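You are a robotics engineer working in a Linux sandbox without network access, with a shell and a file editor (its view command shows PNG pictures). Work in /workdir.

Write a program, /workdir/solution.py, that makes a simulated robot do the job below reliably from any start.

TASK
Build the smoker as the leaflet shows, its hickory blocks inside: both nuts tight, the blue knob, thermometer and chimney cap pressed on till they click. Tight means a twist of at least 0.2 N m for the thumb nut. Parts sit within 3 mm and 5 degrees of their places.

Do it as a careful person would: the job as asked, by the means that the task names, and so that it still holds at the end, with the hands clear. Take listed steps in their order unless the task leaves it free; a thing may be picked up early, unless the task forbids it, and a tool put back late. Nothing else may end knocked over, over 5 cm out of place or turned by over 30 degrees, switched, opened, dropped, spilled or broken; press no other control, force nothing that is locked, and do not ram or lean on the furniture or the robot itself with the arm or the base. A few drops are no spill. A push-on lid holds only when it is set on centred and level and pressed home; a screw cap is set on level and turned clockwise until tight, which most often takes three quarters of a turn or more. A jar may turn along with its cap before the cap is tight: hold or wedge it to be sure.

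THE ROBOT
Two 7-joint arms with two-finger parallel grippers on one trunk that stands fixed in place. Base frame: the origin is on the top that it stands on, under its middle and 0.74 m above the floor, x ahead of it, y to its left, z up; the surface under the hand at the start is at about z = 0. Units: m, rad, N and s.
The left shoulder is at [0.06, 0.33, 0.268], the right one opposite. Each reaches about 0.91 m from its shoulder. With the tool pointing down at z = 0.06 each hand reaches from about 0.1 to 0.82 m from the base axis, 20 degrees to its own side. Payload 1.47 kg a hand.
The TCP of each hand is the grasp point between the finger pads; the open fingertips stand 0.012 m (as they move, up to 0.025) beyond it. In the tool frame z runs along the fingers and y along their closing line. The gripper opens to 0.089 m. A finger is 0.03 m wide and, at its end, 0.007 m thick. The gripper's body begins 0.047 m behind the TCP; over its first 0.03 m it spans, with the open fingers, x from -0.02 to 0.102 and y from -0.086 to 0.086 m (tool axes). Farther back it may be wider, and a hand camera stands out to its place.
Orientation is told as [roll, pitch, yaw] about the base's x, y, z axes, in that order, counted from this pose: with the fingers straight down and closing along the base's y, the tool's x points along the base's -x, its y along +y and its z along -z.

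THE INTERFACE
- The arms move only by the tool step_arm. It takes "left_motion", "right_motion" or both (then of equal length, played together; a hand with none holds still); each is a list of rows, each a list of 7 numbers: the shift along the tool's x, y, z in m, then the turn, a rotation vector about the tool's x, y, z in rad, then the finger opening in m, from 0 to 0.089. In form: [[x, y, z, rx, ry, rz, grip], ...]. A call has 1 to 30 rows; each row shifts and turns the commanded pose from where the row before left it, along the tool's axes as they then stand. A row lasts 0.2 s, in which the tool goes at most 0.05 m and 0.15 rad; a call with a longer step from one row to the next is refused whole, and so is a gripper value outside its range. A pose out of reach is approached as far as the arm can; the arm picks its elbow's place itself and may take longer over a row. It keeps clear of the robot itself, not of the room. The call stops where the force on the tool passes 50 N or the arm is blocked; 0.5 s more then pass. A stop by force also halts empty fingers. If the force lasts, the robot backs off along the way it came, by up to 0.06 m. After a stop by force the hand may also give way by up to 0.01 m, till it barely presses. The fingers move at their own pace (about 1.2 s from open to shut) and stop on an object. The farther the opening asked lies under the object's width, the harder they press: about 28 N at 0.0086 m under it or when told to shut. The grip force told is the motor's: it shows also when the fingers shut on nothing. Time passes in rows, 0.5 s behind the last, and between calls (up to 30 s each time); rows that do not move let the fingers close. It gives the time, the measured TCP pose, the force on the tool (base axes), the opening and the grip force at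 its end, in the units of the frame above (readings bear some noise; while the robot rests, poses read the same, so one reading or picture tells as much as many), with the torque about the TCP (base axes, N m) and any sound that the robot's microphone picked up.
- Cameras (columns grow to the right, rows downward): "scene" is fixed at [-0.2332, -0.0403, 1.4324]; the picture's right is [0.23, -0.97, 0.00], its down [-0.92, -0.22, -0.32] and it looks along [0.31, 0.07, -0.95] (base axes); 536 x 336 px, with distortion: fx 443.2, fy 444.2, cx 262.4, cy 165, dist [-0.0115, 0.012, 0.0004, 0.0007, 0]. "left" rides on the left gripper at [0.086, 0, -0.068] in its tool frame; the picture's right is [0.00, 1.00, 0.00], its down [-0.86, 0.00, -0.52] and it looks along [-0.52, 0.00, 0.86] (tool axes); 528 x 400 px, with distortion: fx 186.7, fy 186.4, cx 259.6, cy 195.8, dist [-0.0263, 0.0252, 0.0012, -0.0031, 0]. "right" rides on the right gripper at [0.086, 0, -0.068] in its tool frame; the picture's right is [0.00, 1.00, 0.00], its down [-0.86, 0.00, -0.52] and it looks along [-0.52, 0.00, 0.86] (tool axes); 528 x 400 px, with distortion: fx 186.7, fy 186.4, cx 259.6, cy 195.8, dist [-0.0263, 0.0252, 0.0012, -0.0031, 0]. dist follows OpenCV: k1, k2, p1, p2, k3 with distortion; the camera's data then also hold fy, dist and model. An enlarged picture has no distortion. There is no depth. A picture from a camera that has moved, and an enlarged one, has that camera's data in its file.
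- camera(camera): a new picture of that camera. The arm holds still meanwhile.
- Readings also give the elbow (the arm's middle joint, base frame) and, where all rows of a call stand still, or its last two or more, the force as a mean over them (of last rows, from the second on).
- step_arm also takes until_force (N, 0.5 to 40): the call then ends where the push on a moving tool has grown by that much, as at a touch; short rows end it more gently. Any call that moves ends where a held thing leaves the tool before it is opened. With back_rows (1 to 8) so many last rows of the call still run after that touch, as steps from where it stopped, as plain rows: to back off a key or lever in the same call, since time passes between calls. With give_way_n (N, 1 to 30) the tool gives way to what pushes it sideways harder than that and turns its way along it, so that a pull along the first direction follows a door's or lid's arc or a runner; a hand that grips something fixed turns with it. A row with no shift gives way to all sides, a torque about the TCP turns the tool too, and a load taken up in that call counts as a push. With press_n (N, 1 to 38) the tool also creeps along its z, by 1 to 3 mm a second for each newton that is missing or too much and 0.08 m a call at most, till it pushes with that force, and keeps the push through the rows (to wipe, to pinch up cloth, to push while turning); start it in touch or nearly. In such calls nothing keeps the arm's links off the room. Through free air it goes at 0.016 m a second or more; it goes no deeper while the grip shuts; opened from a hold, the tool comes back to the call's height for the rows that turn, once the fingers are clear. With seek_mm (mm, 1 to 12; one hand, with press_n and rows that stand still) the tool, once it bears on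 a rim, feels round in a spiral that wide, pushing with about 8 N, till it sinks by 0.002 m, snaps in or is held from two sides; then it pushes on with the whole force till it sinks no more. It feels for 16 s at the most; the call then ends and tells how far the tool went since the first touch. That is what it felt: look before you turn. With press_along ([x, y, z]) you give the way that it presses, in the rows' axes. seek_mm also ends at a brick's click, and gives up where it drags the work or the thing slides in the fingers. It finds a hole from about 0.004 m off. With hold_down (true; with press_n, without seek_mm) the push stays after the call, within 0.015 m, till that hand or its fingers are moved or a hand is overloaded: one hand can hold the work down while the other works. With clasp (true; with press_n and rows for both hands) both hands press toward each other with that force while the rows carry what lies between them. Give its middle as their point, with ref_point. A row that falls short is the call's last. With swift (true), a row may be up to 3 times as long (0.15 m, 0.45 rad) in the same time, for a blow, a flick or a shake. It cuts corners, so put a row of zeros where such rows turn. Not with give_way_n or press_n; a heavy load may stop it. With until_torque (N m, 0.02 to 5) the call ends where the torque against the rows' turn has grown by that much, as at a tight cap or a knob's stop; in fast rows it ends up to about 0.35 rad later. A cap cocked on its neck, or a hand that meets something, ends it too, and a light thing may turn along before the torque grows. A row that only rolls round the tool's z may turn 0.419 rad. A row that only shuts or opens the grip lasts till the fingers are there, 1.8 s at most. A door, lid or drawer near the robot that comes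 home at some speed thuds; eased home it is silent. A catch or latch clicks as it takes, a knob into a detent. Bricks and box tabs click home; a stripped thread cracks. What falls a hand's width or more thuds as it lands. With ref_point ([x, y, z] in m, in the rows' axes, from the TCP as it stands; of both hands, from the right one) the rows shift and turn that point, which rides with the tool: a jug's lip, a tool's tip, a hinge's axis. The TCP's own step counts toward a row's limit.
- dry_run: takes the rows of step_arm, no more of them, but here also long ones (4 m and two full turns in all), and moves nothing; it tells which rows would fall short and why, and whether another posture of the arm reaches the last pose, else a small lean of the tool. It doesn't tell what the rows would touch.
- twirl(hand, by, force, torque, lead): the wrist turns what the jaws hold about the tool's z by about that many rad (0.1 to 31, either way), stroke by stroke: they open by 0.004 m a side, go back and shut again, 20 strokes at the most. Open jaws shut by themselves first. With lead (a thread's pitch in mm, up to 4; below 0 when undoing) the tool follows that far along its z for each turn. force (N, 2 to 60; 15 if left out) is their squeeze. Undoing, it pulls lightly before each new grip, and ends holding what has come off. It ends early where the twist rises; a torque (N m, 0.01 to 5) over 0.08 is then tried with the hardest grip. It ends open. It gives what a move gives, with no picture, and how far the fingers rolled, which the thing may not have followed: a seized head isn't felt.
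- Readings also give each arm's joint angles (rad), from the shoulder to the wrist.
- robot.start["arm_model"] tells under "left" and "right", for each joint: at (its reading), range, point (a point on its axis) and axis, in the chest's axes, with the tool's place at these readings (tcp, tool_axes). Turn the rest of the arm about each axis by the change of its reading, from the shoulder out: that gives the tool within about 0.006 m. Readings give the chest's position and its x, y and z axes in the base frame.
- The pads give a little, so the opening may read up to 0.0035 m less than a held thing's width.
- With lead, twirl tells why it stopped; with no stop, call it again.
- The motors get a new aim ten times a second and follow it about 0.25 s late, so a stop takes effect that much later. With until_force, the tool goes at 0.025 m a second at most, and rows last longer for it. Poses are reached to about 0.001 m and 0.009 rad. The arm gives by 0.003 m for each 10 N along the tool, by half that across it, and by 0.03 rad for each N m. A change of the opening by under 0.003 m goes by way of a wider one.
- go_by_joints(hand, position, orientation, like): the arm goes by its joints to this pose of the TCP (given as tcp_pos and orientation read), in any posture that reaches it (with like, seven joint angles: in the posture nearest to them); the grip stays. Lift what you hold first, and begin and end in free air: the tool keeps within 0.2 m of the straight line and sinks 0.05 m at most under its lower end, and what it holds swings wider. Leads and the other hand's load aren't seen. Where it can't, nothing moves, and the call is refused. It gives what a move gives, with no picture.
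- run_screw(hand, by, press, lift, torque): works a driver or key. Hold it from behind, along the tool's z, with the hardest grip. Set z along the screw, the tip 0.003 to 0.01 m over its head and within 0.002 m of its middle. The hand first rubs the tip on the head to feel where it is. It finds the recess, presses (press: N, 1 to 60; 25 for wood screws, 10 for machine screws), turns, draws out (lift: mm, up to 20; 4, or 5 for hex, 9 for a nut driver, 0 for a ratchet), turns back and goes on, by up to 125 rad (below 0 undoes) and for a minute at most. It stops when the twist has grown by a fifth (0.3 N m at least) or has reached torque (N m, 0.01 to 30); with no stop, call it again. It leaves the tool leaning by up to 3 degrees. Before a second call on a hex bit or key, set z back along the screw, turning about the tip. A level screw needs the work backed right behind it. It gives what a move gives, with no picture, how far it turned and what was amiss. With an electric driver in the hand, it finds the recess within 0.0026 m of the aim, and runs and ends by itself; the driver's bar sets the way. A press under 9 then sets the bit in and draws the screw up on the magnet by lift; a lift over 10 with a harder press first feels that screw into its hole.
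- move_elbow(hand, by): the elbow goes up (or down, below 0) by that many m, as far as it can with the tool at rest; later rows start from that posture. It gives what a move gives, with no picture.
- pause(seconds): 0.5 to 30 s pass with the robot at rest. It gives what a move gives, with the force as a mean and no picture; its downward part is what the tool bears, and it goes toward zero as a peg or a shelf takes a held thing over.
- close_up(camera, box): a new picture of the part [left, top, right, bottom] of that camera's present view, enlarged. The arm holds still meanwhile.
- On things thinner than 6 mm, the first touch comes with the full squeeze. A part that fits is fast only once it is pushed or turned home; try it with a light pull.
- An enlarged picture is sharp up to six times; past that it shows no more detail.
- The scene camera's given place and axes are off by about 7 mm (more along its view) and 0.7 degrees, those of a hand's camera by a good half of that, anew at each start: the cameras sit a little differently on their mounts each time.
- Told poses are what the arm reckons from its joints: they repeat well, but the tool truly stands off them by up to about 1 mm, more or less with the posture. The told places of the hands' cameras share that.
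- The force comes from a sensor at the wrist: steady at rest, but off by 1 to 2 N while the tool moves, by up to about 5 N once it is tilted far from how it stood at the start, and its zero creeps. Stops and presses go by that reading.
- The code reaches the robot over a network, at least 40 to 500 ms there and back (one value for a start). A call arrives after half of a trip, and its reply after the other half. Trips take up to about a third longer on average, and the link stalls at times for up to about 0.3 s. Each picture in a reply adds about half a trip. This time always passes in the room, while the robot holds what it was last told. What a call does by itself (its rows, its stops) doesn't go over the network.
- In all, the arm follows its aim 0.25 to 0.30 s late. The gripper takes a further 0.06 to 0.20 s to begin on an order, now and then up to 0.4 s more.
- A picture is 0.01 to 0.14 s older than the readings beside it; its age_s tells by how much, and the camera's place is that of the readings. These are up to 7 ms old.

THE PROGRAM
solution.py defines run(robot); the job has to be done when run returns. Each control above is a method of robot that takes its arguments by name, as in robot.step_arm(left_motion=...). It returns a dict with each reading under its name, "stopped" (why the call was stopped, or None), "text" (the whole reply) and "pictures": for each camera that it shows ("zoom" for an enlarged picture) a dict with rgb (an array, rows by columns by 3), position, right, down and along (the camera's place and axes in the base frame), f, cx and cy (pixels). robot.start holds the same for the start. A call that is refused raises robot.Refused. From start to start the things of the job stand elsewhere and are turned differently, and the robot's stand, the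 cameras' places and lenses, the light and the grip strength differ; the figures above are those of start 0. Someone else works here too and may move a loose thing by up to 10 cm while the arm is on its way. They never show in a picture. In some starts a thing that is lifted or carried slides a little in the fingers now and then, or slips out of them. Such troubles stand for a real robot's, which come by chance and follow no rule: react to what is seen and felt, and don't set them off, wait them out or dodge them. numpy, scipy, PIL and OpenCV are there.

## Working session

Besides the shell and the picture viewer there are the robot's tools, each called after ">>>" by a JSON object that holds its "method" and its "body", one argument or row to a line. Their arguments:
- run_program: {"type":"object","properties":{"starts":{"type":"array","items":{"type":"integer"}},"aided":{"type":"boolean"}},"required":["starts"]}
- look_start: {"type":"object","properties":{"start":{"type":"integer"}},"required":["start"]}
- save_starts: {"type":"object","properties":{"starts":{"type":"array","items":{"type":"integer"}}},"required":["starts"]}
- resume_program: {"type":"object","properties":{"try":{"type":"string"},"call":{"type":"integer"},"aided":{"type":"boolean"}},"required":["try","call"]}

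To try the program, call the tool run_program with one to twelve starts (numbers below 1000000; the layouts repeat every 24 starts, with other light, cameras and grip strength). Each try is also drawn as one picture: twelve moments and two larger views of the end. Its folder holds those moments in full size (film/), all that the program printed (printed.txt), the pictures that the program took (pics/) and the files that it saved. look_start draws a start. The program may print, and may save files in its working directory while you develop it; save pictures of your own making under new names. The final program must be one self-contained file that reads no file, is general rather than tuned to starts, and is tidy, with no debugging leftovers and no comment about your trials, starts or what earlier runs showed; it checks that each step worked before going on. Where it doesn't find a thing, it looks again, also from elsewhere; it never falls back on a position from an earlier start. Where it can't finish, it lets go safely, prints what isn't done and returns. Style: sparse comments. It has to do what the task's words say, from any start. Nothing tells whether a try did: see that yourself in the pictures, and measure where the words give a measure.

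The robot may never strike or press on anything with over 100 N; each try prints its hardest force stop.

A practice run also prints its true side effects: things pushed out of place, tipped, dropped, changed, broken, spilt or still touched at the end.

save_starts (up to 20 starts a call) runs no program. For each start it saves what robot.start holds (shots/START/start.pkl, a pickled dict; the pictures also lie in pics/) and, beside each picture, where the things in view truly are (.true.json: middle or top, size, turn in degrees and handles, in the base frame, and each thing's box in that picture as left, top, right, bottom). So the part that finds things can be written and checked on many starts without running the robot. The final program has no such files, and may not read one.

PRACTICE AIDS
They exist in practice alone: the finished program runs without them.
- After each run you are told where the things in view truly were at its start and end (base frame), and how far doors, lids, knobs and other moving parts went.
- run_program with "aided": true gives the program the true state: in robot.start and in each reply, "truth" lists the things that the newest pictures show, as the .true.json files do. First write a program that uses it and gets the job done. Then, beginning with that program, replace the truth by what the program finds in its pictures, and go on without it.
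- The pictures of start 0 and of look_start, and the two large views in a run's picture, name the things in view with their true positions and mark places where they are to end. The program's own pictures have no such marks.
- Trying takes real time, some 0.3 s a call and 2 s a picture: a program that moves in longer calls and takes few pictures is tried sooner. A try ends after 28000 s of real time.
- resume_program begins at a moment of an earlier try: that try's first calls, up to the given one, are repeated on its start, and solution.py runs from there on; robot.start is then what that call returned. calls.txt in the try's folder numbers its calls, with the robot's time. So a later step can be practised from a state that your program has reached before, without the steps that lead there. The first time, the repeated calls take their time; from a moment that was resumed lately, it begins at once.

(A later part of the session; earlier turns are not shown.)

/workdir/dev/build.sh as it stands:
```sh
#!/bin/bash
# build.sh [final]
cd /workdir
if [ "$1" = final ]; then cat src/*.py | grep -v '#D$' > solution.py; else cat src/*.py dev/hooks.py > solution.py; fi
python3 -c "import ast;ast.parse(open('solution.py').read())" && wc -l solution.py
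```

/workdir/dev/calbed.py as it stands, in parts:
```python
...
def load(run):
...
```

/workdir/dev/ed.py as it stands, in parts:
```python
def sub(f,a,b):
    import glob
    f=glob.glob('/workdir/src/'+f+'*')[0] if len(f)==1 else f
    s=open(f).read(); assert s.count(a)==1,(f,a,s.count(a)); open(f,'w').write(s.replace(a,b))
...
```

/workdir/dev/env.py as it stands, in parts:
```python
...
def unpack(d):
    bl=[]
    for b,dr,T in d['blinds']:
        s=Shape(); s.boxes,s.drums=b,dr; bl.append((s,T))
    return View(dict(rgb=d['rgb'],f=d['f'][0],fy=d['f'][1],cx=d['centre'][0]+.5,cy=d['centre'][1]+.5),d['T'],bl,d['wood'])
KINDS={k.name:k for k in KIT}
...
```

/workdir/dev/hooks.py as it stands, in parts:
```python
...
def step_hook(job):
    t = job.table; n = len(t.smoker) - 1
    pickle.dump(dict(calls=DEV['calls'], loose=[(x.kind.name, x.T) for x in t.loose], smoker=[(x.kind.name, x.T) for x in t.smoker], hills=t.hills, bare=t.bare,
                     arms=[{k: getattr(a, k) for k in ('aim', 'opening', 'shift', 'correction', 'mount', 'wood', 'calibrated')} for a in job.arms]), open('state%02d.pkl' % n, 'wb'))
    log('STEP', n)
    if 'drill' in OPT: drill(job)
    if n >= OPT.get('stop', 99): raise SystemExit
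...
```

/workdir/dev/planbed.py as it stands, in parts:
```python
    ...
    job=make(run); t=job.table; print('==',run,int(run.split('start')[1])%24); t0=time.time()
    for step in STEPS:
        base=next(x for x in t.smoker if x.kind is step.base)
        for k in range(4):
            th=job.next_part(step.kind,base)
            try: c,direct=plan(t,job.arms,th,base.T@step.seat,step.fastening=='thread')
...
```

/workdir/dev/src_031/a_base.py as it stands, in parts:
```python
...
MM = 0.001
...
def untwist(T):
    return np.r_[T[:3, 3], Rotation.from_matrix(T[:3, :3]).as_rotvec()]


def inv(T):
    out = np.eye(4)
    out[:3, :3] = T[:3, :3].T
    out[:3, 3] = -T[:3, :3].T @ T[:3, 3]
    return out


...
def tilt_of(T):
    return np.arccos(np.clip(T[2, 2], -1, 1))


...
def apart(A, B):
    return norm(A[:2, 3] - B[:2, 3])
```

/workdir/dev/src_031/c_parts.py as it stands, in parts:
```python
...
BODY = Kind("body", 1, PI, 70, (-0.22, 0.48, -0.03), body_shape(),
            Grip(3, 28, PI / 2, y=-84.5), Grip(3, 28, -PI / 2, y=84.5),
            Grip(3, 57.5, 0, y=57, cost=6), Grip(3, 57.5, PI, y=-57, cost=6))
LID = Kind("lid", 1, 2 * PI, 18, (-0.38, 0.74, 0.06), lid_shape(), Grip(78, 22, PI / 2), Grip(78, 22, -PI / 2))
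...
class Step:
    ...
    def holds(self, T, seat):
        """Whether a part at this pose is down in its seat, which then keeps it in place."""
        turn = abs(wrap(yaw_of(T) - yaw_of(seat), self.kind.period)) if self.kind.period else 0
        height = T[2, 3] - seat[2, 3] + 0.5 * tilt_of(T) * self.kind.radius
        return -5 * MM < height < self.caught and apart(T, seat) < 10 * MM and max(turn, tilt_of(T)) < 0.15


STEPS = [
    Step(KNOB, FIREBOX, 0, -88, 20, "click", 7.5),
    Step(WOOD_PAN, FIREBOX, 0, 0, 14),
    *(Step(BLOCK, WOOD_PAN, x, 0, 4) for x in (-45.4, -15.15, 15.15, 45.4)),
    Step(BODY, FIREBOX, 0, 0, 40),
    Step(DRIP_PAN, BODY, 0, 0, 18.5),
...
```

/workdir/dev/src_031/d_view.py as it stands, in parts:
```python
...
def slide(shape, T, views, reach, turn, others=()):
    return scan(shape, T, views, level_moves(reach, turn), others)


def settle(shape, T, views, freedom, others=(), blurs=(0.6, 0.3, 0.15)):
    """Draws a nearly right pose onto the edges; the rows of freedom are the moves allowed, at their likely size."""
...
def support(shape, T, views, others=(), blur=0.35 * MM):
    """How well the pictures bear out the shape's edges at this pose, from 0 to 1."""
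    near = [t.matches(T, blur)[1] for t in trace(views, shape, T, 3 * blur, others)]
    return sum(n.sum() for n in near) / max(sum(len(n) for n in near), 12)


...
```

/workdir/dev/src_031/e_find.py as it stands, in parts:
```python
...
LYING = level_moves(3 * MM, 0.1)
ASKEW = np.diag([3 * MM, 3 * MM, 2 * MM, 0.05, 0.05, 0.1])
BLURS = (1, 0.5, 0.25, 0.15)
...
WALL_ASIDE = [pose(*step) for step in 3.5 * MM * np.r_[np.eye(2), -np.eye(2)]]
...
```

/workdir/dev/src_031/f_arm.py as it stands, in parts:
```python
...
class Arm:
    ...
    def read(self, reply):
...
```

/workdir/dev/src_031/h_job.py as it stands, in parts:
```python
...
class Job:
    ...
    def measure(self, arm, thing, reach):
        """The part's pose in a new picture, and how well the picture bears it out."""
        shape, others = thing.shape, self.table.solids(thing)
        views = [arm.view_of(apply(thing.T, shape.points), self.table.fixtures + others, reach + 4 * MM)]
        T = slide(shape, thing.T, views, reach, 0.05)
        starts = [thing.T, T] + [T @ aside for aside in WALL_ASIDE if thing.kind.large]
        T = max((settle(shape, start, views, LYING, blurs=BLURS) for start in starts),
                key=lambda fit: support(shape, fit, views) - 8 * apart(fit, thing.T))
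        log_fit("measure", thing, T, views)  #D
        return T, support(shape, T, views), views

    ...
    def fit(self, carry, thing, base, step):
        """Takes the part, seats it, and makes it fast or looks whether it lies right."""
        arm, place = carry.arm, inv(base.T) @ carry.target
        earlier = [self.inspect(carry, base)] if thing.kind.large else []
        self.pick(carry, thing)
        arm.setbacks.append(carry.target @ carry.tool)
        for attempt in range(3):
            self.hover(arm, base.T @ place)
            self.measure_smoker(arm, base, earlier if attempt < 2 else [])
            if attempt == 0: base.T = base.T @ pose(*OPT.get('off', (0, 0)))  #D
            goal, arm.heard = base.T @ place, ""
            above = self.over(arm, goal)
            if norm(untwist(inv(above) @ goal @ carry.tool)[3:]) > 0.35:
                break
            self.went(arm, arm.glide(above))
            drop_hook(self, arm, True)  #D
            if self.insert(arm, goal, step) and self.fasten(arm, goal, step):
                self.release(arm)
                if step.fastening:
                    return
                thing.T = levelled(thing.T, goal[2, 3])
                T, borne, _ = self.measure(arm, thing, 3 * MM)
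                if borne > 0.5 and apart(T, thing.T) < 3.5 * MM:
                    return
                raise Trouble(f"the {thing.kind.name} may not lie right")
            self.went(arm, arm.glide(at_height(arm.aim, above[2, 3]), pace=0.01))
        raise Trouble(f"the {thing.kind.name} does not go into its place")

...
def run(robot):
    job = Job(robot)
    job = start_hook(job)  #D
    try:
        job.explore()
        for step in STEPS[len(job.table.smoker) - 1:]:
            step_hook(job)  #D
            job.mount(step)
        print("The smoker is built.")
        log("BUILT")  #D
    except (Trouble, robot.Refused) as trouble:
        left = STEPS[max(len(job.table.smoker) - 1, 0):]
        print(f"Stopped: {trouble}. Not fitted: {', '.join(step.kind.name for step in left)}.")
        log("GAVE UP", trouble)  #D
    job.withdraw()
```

```bash
cd /workdir && python3 - <<'E'
exec(open('dev/ed.py').read())
sub('h','''        T = max((settle(shape, start, views, LYING, blurs=BLURS) for start in starts),
''','''        freedom = ASKEW if thing.kind in (BODY, LID) else LYING
        T = max((settle(shape, start, views, freedom, blurs=BLURS) for start in starts),
''')
sub('h','''if borne > 0.5 and apart(T, thing.T) < 3.5 * MM:''','''if borne > 0.5 and apart(T, thing.T) < 3.5 * MM and step.holds(T, goal):''')
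sub('h','''        for step in STEPS[len(job.table.smoker) - 1:]:
            step_hook(job)  #D
''','''        for step in STEPS:
            if STEPS.index(step) < len(job.table.smoker) - 1: continue  #D
            step_hook(job)  #D
''')
E
cat > /tmp/rel.py <<'E'
exec(open('/workdir/dev/env.py').read())
def meas(shape,T0,views,freedom):
    T = slide(shape, T0, views, 3*MM, 0.05)
    starts = [T0, T] + [T @ aside for aside in WALL_ASIDE]
    return max((settle(shape, s, views, freedom, blurs=BLURS) for s in starts), key=lambda fit: support(shape, fit, views) - 8 * apart(fit, T0))
for nm in ('lid','body'):
  for f in sorted(glob.glob('runs/03[01]_*/fit*measure_%s.pkl'%nm)):
    d=pickle.load(open(f,'rb'))
    if d['T0'][2,3]<0.02: continue
    V=[unpack(v) for v in d['views']]; k=KINDS[nm]
    T=meas(k.shape,d['T0'],V,ASKEW)
    print(f[5:],'%.2f %.2f'%(support(k.shape,d['T'],V),support(k.shape,T,V)),(untwist(inv(d['T0'])@T)/MM).round(1),'h %.1f'%((T[2,3]-d['T0'][2,3]+0.5*tilt_of(T)*k.radius)/MM))
E
python3 /tmp/rel.py; cat src/b_shape.py
```

```text
030_start121/fit066_measure_lid.pkl 0.56 0.71 [ 0.3  0.1 -0.8 -2.1 -0.4  0.5] h -0.7
030_start123/fit072_measure_lid.pkl 0.68 0.71 [-0.4  0.3 -0.   2.3 -2.4  3.1] h 0.1
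030_start124/fit072_measure_lid.pkl 0.68 0.69 [ 0.1  0.2 -0.1  1.2  0.2 -0.7] h 0.0
030_start133/fit068_measure_lid.pkl 0.74 0.75 [-0.1 -0.6 -0.1 -2.9  2.1 -0.3] h 0.1
030_start135/fit078_measure_lid.pkl 0.66 0.72 [-0.1 -0.4 -0.3 -8.9  4.7  0. ] h 0.2
030_start137/fit069_measure_lid.pkl 0.53 0.64 [-1.1  0.9 -0.5  4.9  1.3  0.3] h -0.2
030_start138/fit070_measure_lid.pkl 0.57 0.71 [-0.2  0.3 -0.7  0.7 -2.1  0.3] h -0.6
030_start141/fit068_measure_lid.pkl 0.64 0.64 [ 0.5  0.8  0.   0.9 -0.6 -0.7] h 0.1
030_start143/fit066_measure_lid.pkl 0.51 0.65 [ 0.6  0.1 -1.  -1.8 -2.   1. ] h -0.8
031_start120/fit067_measure_lid.pkl 0.51 0.68 [-0.4 -0.3 -0.8  1.2  1.1 -1.3] h -0.8
031_start122/fit067_measure_lid.pkl 0.61 0.67 [ 0.2  0.6 -0.3  4.   0.5 -0.3] h -0.0
031_start125/fit080_measure_lid.pkl 0.64 0.64 [ 0.5 -0.6  0.1 -2.2  1.1 -0.5] h 0.3
031_start127/fit079_measure_lid.pkl 0.60 0.68 [ 0.2 -0.2 -0.4  2.4  0.5  5.4] h -0.3
031_start128/fit066_measure_lid.pkl 0.66 0.68 [-0.3 -0.2 -0.2 -0.   1.1  0.5] h -0.1
031_start129/fit066_measure_lid.pkl 0.57 0.67 [ 0.1  0.1 -0.5 -0.4 -0.4 -3.2] h -0.5
031_start130/fit067_measure_lid.pkl 0.59 0.69 [-0.1 -0.7 -0.6 -1.8  3.4  0.9] h -0.4
031_start131/fit076_measure_lid.pkl 0.61 0.71 [ 0.3  0.4 -0.5  2.7 -0.  -0.5] h -0.3
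031_start132/fit067_measure_lid.pkl 0.59 0.68 [-0.3 -0.1 -0.5  0.9  1.5 -0.5] h -0.5
031_start134/fit066_measure_lid.pkl 0.54 0.63 [-0.6  0.5 -0.4  2.   3.5 -8.7] h -0.2
031_start136/fit078_measure_lid.pkl 0.58 0.64 [ 1.2  0.1 -0.  -5.3  6.1 10.7] h 0.4
031_start139/fit070_measure_lid.pkl 0.65 0.67 [-0.5 -0.4 -0.1 -3.9  3.   1.3] h 0.1
030_start121/fit038_measure_body.pkl 0.66 0.85 [ 0.9  0.3  0.8 -2.8 -4.8  1.5] h 1.1
030_start123/fit044_measure_body.pkl 0.80 0.80 [ 0.8  0.4  0.2  3.  -5.1  4.3] h 0.6
030_start124/fit044_measure_body.pkl 0.73 0.77 [-0.2 -0.5 -0.1 -4.7  2.8 -2.8] h 0.2
030_start126/fit041_measure_body.pkl 0.68 0.69 [-0.3 -0.1 -0.2 -2.6  3.  -0.9] h 0.0
030_start133/fit039_measure_body.pkl 0.76 0.83 [ 0.2 -0.3 -0.  -5.2  1.1 -0.4] h 0.2
030_start135/fit039_measure_body.pkl 0.81 0.79 [ 0.6  0.1  0.5  1.4 -3.5 -0.1] h 0.7
030_start137/fit041_measure_body.pkl 0.67 0.69 [ 0.1  0.8  0.4 -0.6  1.1  3.5] h 0.5
030_start138/fit042_measure_body.pkl 0.66 0.73 [-0.1 -0.1  0.1  2.4  4.8  2.3] h 0.4
030_start141/fit040_measure_body.pkl 0.55 0.73 [-0.2  0.2  0.5  2.8  5.4  2.1] h 0.8
030_start143/fit038_measure_body.pkl 0.60 0.72 [0.2 2.1 0.7 6.9 1.8 3.4] h 1.1
031_start120/fit039_measure_body.pkl 0.77 0.80 [-0.2 -0.2 -0.2 -1.2  2.  -4. ] h -0.1
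031_start122/fit039_measure_body.pkl 0.74 0.75 [ 0.4  0.8  0.2  2.3 -1.3  1.2] h 0.3
031_start125/fit039_measure_body.pkl 0.69 0.75 [ 0.4 -0.2 -0.2 -2.2 -0.6 -1. ] h -0.1
031_start127/fit046_measure_body.pkl 0.73 0.81 [-0.1  0.7  0.4  1.3  1.4 -1. ] h 0.5
031_start128/fit038_measure_body.pkl 0.69 0.81 [ 0.1 -0.2  0.5 -1.6  1.1 -0.9] h 0.6
031_start129/fit038_measure_body.pkl 0.61 0.75 [0.1 0.7 0.6 0.7 1.2 2.5] h 0.7
031_start130/fit039_measure_body.pkl 0.75 0.78 [ 0.4 -0.5 -0.1 -0.1 -2.1 -1. ] h -0.0
031_start131/fit043_measure_body.pkl 0.76 0.79 [ 0.7  0.2 -0.2  0.3  0.7  0.8] h -0.2
031_start132/fit039_measure_body.pkl 0.81 0.86 [ 0.6  0.6 -0.1  2.7 -1.5  2.2] h 0.0
031_start134/fit038_measure_body.pkl 0.58 0.75 [-0.   0.1  0.5 -1.   5.9 -2.3] h 0.8
031_start136/fit044_measure_body.pkl 0.63 0.80 [-0.   0.4  0.7 -1.5  0.6 -2. ] h 0.8
031_start139/fit041_measure_body.pkl 0.64 0.67 [ 0.8 -0.1  0.4  4.2 -2.1 -1.8] h 0.6

# ---------------------------------------------------------------- shapes

class Shape:
    """Solids and their edges in a part's own frame; built in mm, kept in m."""

    def __init__(self, spacing=4.0):
        self.spacing, self.round = spacing, False
        self.boxes = np.zeros((0, 2, 3))
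        self.drums = np.zeros((0, 5))
        self.points = np.zeros((0, 3))
        self.tangents = np.zeros((0, 3))

    def _edge(self, points, tangents):
        self.points = np.vstack([self.points, points * MM])
        self.tangents = np.vstack([self.tangents, np.broadcast_to(tangents, points.shape)])
        return self

    def line(self, a, b):
        a, b = np.array(a, float), np.array(b, float)
        n = max(1, round(norm(b - a) / self.spacing))
        return self._edge(a + np.outer((np.arange(n) + 0.5) / n, b - a), (b - a) / norm(b - a))

    def outline(self, corners, z):
        for a, b in zip(corners, np.roll(corners, 1, axis=0)):
            self.line([*a, z], [*b, z])
        return self

    def rect(self, sx, sy, z, x=0, y=0):
        return self.outline(corners_of(sx, sy) + [x, y], z)

    def ring(self, d, z, x=0, y=0):
        a = np.linspace(0, 2 * PI, max(16, round(PI * d / self.spacing)), endpoint=False)
        c, s = np.cos(a), np.sin(a)
        return self._edge(np.c_[x + d / 2 * c, y + d / 2 * s, z + 0 * a], np.c_[-s, c, 0 * a])

    def prism(self, corners, z0, z1):
        for corner in corners:
            self.line([*corner, z0], [*corner, z1])
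        return self.outline(corners, z0).outline(corners, z1)

    def solid(self, sx, sy, z0, z1, x=0, y=0):
        box = np.array([[[x - sx / 2, y - sy / 2, z0], [x + sx / 2, y + sy / 2, z1]]])
        self.boxes = np.vstack([self.boxes, box * MM])
        return self

    def box(self, sx, sy, z0, z1, x=0, y=0):
        return self.solid(sx, sy, z0, z1, x, y).prism(corners_of(sx, sy) + [x, y], z0, z1)

    def walls(self, sx, sy, thick, z0, z1):
        for side in (-1, 1):
            self.solid(sx, thick, z0, z1, y=side * (sy - thick) / 2)
            self.solid(thick, sy, z0, z1, x=side * (sx - thick) / 2)
        return self.rect(sx - 2 * thick, sy - 2 * thick, z1)

    def tray(self, sx, sy, thick, z0, z1):
        return self.walls(sx, sy, thick, z0, z1).prism(corners_of(sx, sy), z0, z1)

    def barrel(self, d, z0, z1, x=0, y=0):
        self.drums = np.vstack([self.drums, np.array([x, y, d / 2, z0, z1]) * MM])
        return self

    def drum(self, d, z0, z1, x=0, y=0):
        return self.barrel(d, z0, z1, x, y).ring(d, z0, x, y).ring(d, z1, x, y)

    def add(self, other, shift):
        self.boxes = np.vstack([self.boxes, other.boxes + shift])
        self.drums = np.vstack([self.drums, other.drums + shift[[0, 1, 2, 2, 2]] * [1, 1, 0, 1, 1]])
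        return self._edge((other.points + shift) / MM, other.tangents)

    def reach(self):
        return np.r_[norm(abs(self.boxes).max(1)[:, :2]), norm(self.drums[:, :2]) + self.drums[:, 2]].max()

    def top(self):
        return np.r_[self.boxes[:, 1, 2], self.drums[:, 4]].max()

    def heights(self, xy):
        """The height of the topmost solid at each place, or -1."""
        inside = ((xy[:, None] >= self.boxes[:, 0, :2]) & (xy[:, None] <= self.boxes[:, 1, :2])).all(-1)
        within = norm(xy[:, None] - self.drums[:, :2]) <= self.drums[:, 2]
        return np.where(np.c_[inside, within], np.r_[self.boxes[:, 1, 2], self.drums[:, 4]], -1).max(1)

    def gaps(self, points):
        """Each point's distance from the solids and from all that lies under them; below 0 inside."""
        out = np.maximum(self.boxes[:, 0, :2] - points[:, None, :2], points[:, None, :2] - self.boxes[:, 1, :2])
        beside = np.c_[norm(np.maximum(out, 0)) + np.minimum(out.max(-1), 0),
                       norm(points[:, None, :2] - self.drums[:, :2]) - self.drums[:, 2]]
        above = points[:, 2:] - np.r_[self.boxes[:, 1, 2], self.drums[:, 4]]
        return (np.hypot(np.maximum(beside, 0), np.maximum(above, 0)) + np.minimum(np.maximum(beside, above), 0)).min(1)

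    def skin(self):
        """Points spread over the faces of the boxes and the rims of the drums, and the edge points."""
        points, turn = [self.points], np.arange(12) * PI / 6
        for low, high in self.boxes:
            counts = np.clip((high - low) / (7 * MM), 1, 7).astype(int) + 1
            grid = np.stack(np.meshgrid(*map(np.linspace, low, high, counts)), -1).reshape(-1, 3)
            points.append(grid[((grid == low) | (grid == high)).any(1)])
        for x, y, r, *ends in self.drums:
            points += [np.c_[x + r * np.cos(turn), y + r * np.sin(turn), z + 0 * turn] for z in ends]
        return np.vstack(points)

    def edges_from(self, eye):
        """The edges that an eye sees, with the flanks of round solids."""
        points, tangents = [self.points], [self.tangents]
        for x, y, r, z0, z1 in self.drums:
            away = np.hypot(eye[0] - x, eye[1] - y)
            if away < 1.5 * r:
                continue
            n = max(2, round((z1 - z0) / MM / min(self.spacing, 2.5)))
            z = z0 + (z1 - z0) * (np.arange(n) + 0.5) / n
            for side in (-1, 1):
                a = np.arctan2(eye[1] - y, eye[0] - x) + side * np.arccos(r / away)
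                points.append(np.c_[np.full(n, x + r * np.cos(a)), np.full(n, y + r * np.sin(a)), z])
                tangents.append(np.tile([0, 0, 1.0], (n, 1)))
        points, tangents = np.vstack(points), np.vstack(tangents)
        seen = ~self.hides(points, eye)
        return points[seen], tangents[seen]

    def hides(self, points, eye, skin=0.15 * MM):
        rays = eye - points + 1e-9
        hidden = np.zeros(len(points), bool)
        for low, high in self.boxes:
            a, b = (low + skin - points) / rays, (high - skin - points) / rays
            hidden |= np.maximum(np.minimum(a, b).max(1), 0) < np.minimum(np.maximum(a, b).min(1), 1)
        flat = (rays[:, :2] ** 2).sum(1)
        for x, y, r, z0, z1 in self.drums:
            off = points[:, :2] - [x, y]
            mid = -(off * rays[:, :2]).sum(1) / flat
            half = np.sqrt(np.maximum(mid ** 2 - ((off ** 2).sum(1) - (r - skin) ** 2) / flat, 0))
            a, b = (z0 + skin - points[:, 2]) / rays[:, 2], (z1 - skin - points[:, 2]) / rays[:, 2]
            first = np.maximum(np.maximum(mid - half, np.minimum(a, b)), 0)
            hidden |= first < np.minimum(np.minimum(mid + half, np.maximum(a, b)), 1)
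        return hidden


def corners_of(sx, sy):
    return np.array([[1, 1], [-1, 1], [-1, -1], [1, -1]]) * [sx / 2, sy / 2]
```

```bash
cd /workdir && python3 dev/undef.py; dev/build.sh && cat dev/opt.txt && cat dev/sum.py | head -60; cat dev/tr
```

```text
unused set()
attrs never read {'__getattr__'}
attrs never set {'LOW', 'CELL', 'HIGH'}
long lines []
1933 solution.py
{}
import sys,glob,re
# sum.py pattern [from to]: one line per run, only the steps that were not plain
pat=sys.argv[1]; lo,hi=(int(sys.argv[2]),int(sys.argv[3])) if len(sys.argv)>3 else (0,99)
names='knob wpan b1 b2 b3 b4 body dpan g1 g2 lid sp1 sp2 bar n1 n2 therm pipe cap'.split()
for f in sorted(glob.glob(f'/workdir/runs/{pat}*/log.txt')):
    steps={}; cur=None; end=''
    for l in open(f,errors='ignore'):
        l=l.split(']',1)[-1].strip()
        if l.startswith('STEP'): cur=int(l.split()[1]); steps[cur]=[]
        elif l.startswith(('BUILT','GAVE','CRASH')): end=l[:80]
        elif cur is None: continue
        else:
            v=lambda: [float(x) for x in l.split('[')[1].split(']')[0].split()]
            s='*' if 'snap' in l else ''
            if l.startswith('touch'): steps[cur].append(('t' if l.split()[1]=='5' else 'p%s:'%l.split()[1])+'%.0f'%(v()[2]+.01)+s)
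            elif l.startswith('seek'): x=v(); steps[cur].append('s(%.1f,%.1f,%.0f)'%tuple(x[:3])+s)
            elif l.startswith('slide?'): steps[cur].append('?')
            elif l.startswith('SLID'): x=v(); steps[cur].append('SLID(%.0f,%.0f)'%(x[2],max(x[3:],key=abs)))
            elif l.startswith('TROUBLE'): steps[cur].append('!'+l[8:].split('[')[0][:46].strip()+'!')
            elif l.startswith('NOT SE'): steps[cur].append('NS')
            elif l.startswith('twirl'): m=re.search(r'(?:rolled|turned)\D*(-?[\d.]+)',l); steps[cur].append('w'+(m.group(1) if m else '')+('T' if 'torque asked' in l else 'X' if 'stopped' in l else ''))
            elif 'RELAY' in l: steps[cur].append('RELAY')
            elif l.startswith(('recentre','route room','RIGHT','EV')): steps[cur].append(l[:24].replace(' ','_'))
    out=[f'{names[k]}: '+' '.join(x) for k,x in steps.items() if lo<=k<hi and not (len(x)==1 and re.fullmatch(r't-?[01]\*?',x[0]))]
    print(f.split('/')[-2],end,'|',' | '.join(out))
#!/bin/bash
for d in /workdir/runs/$1_start*; do echo == $d $(( ${d##*start} % 24 )); grep -h "TROUBLE\|CLOSE\|REFUSED\|not reached\|fallen\|GAVE\|SLID\|NOTE\|RELAY\|seek\|CRASH\|recentre" $d/log.txt | sed 's/  */ /g' | cut -c1-${2:-260} | head -${3:-30}; done
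```

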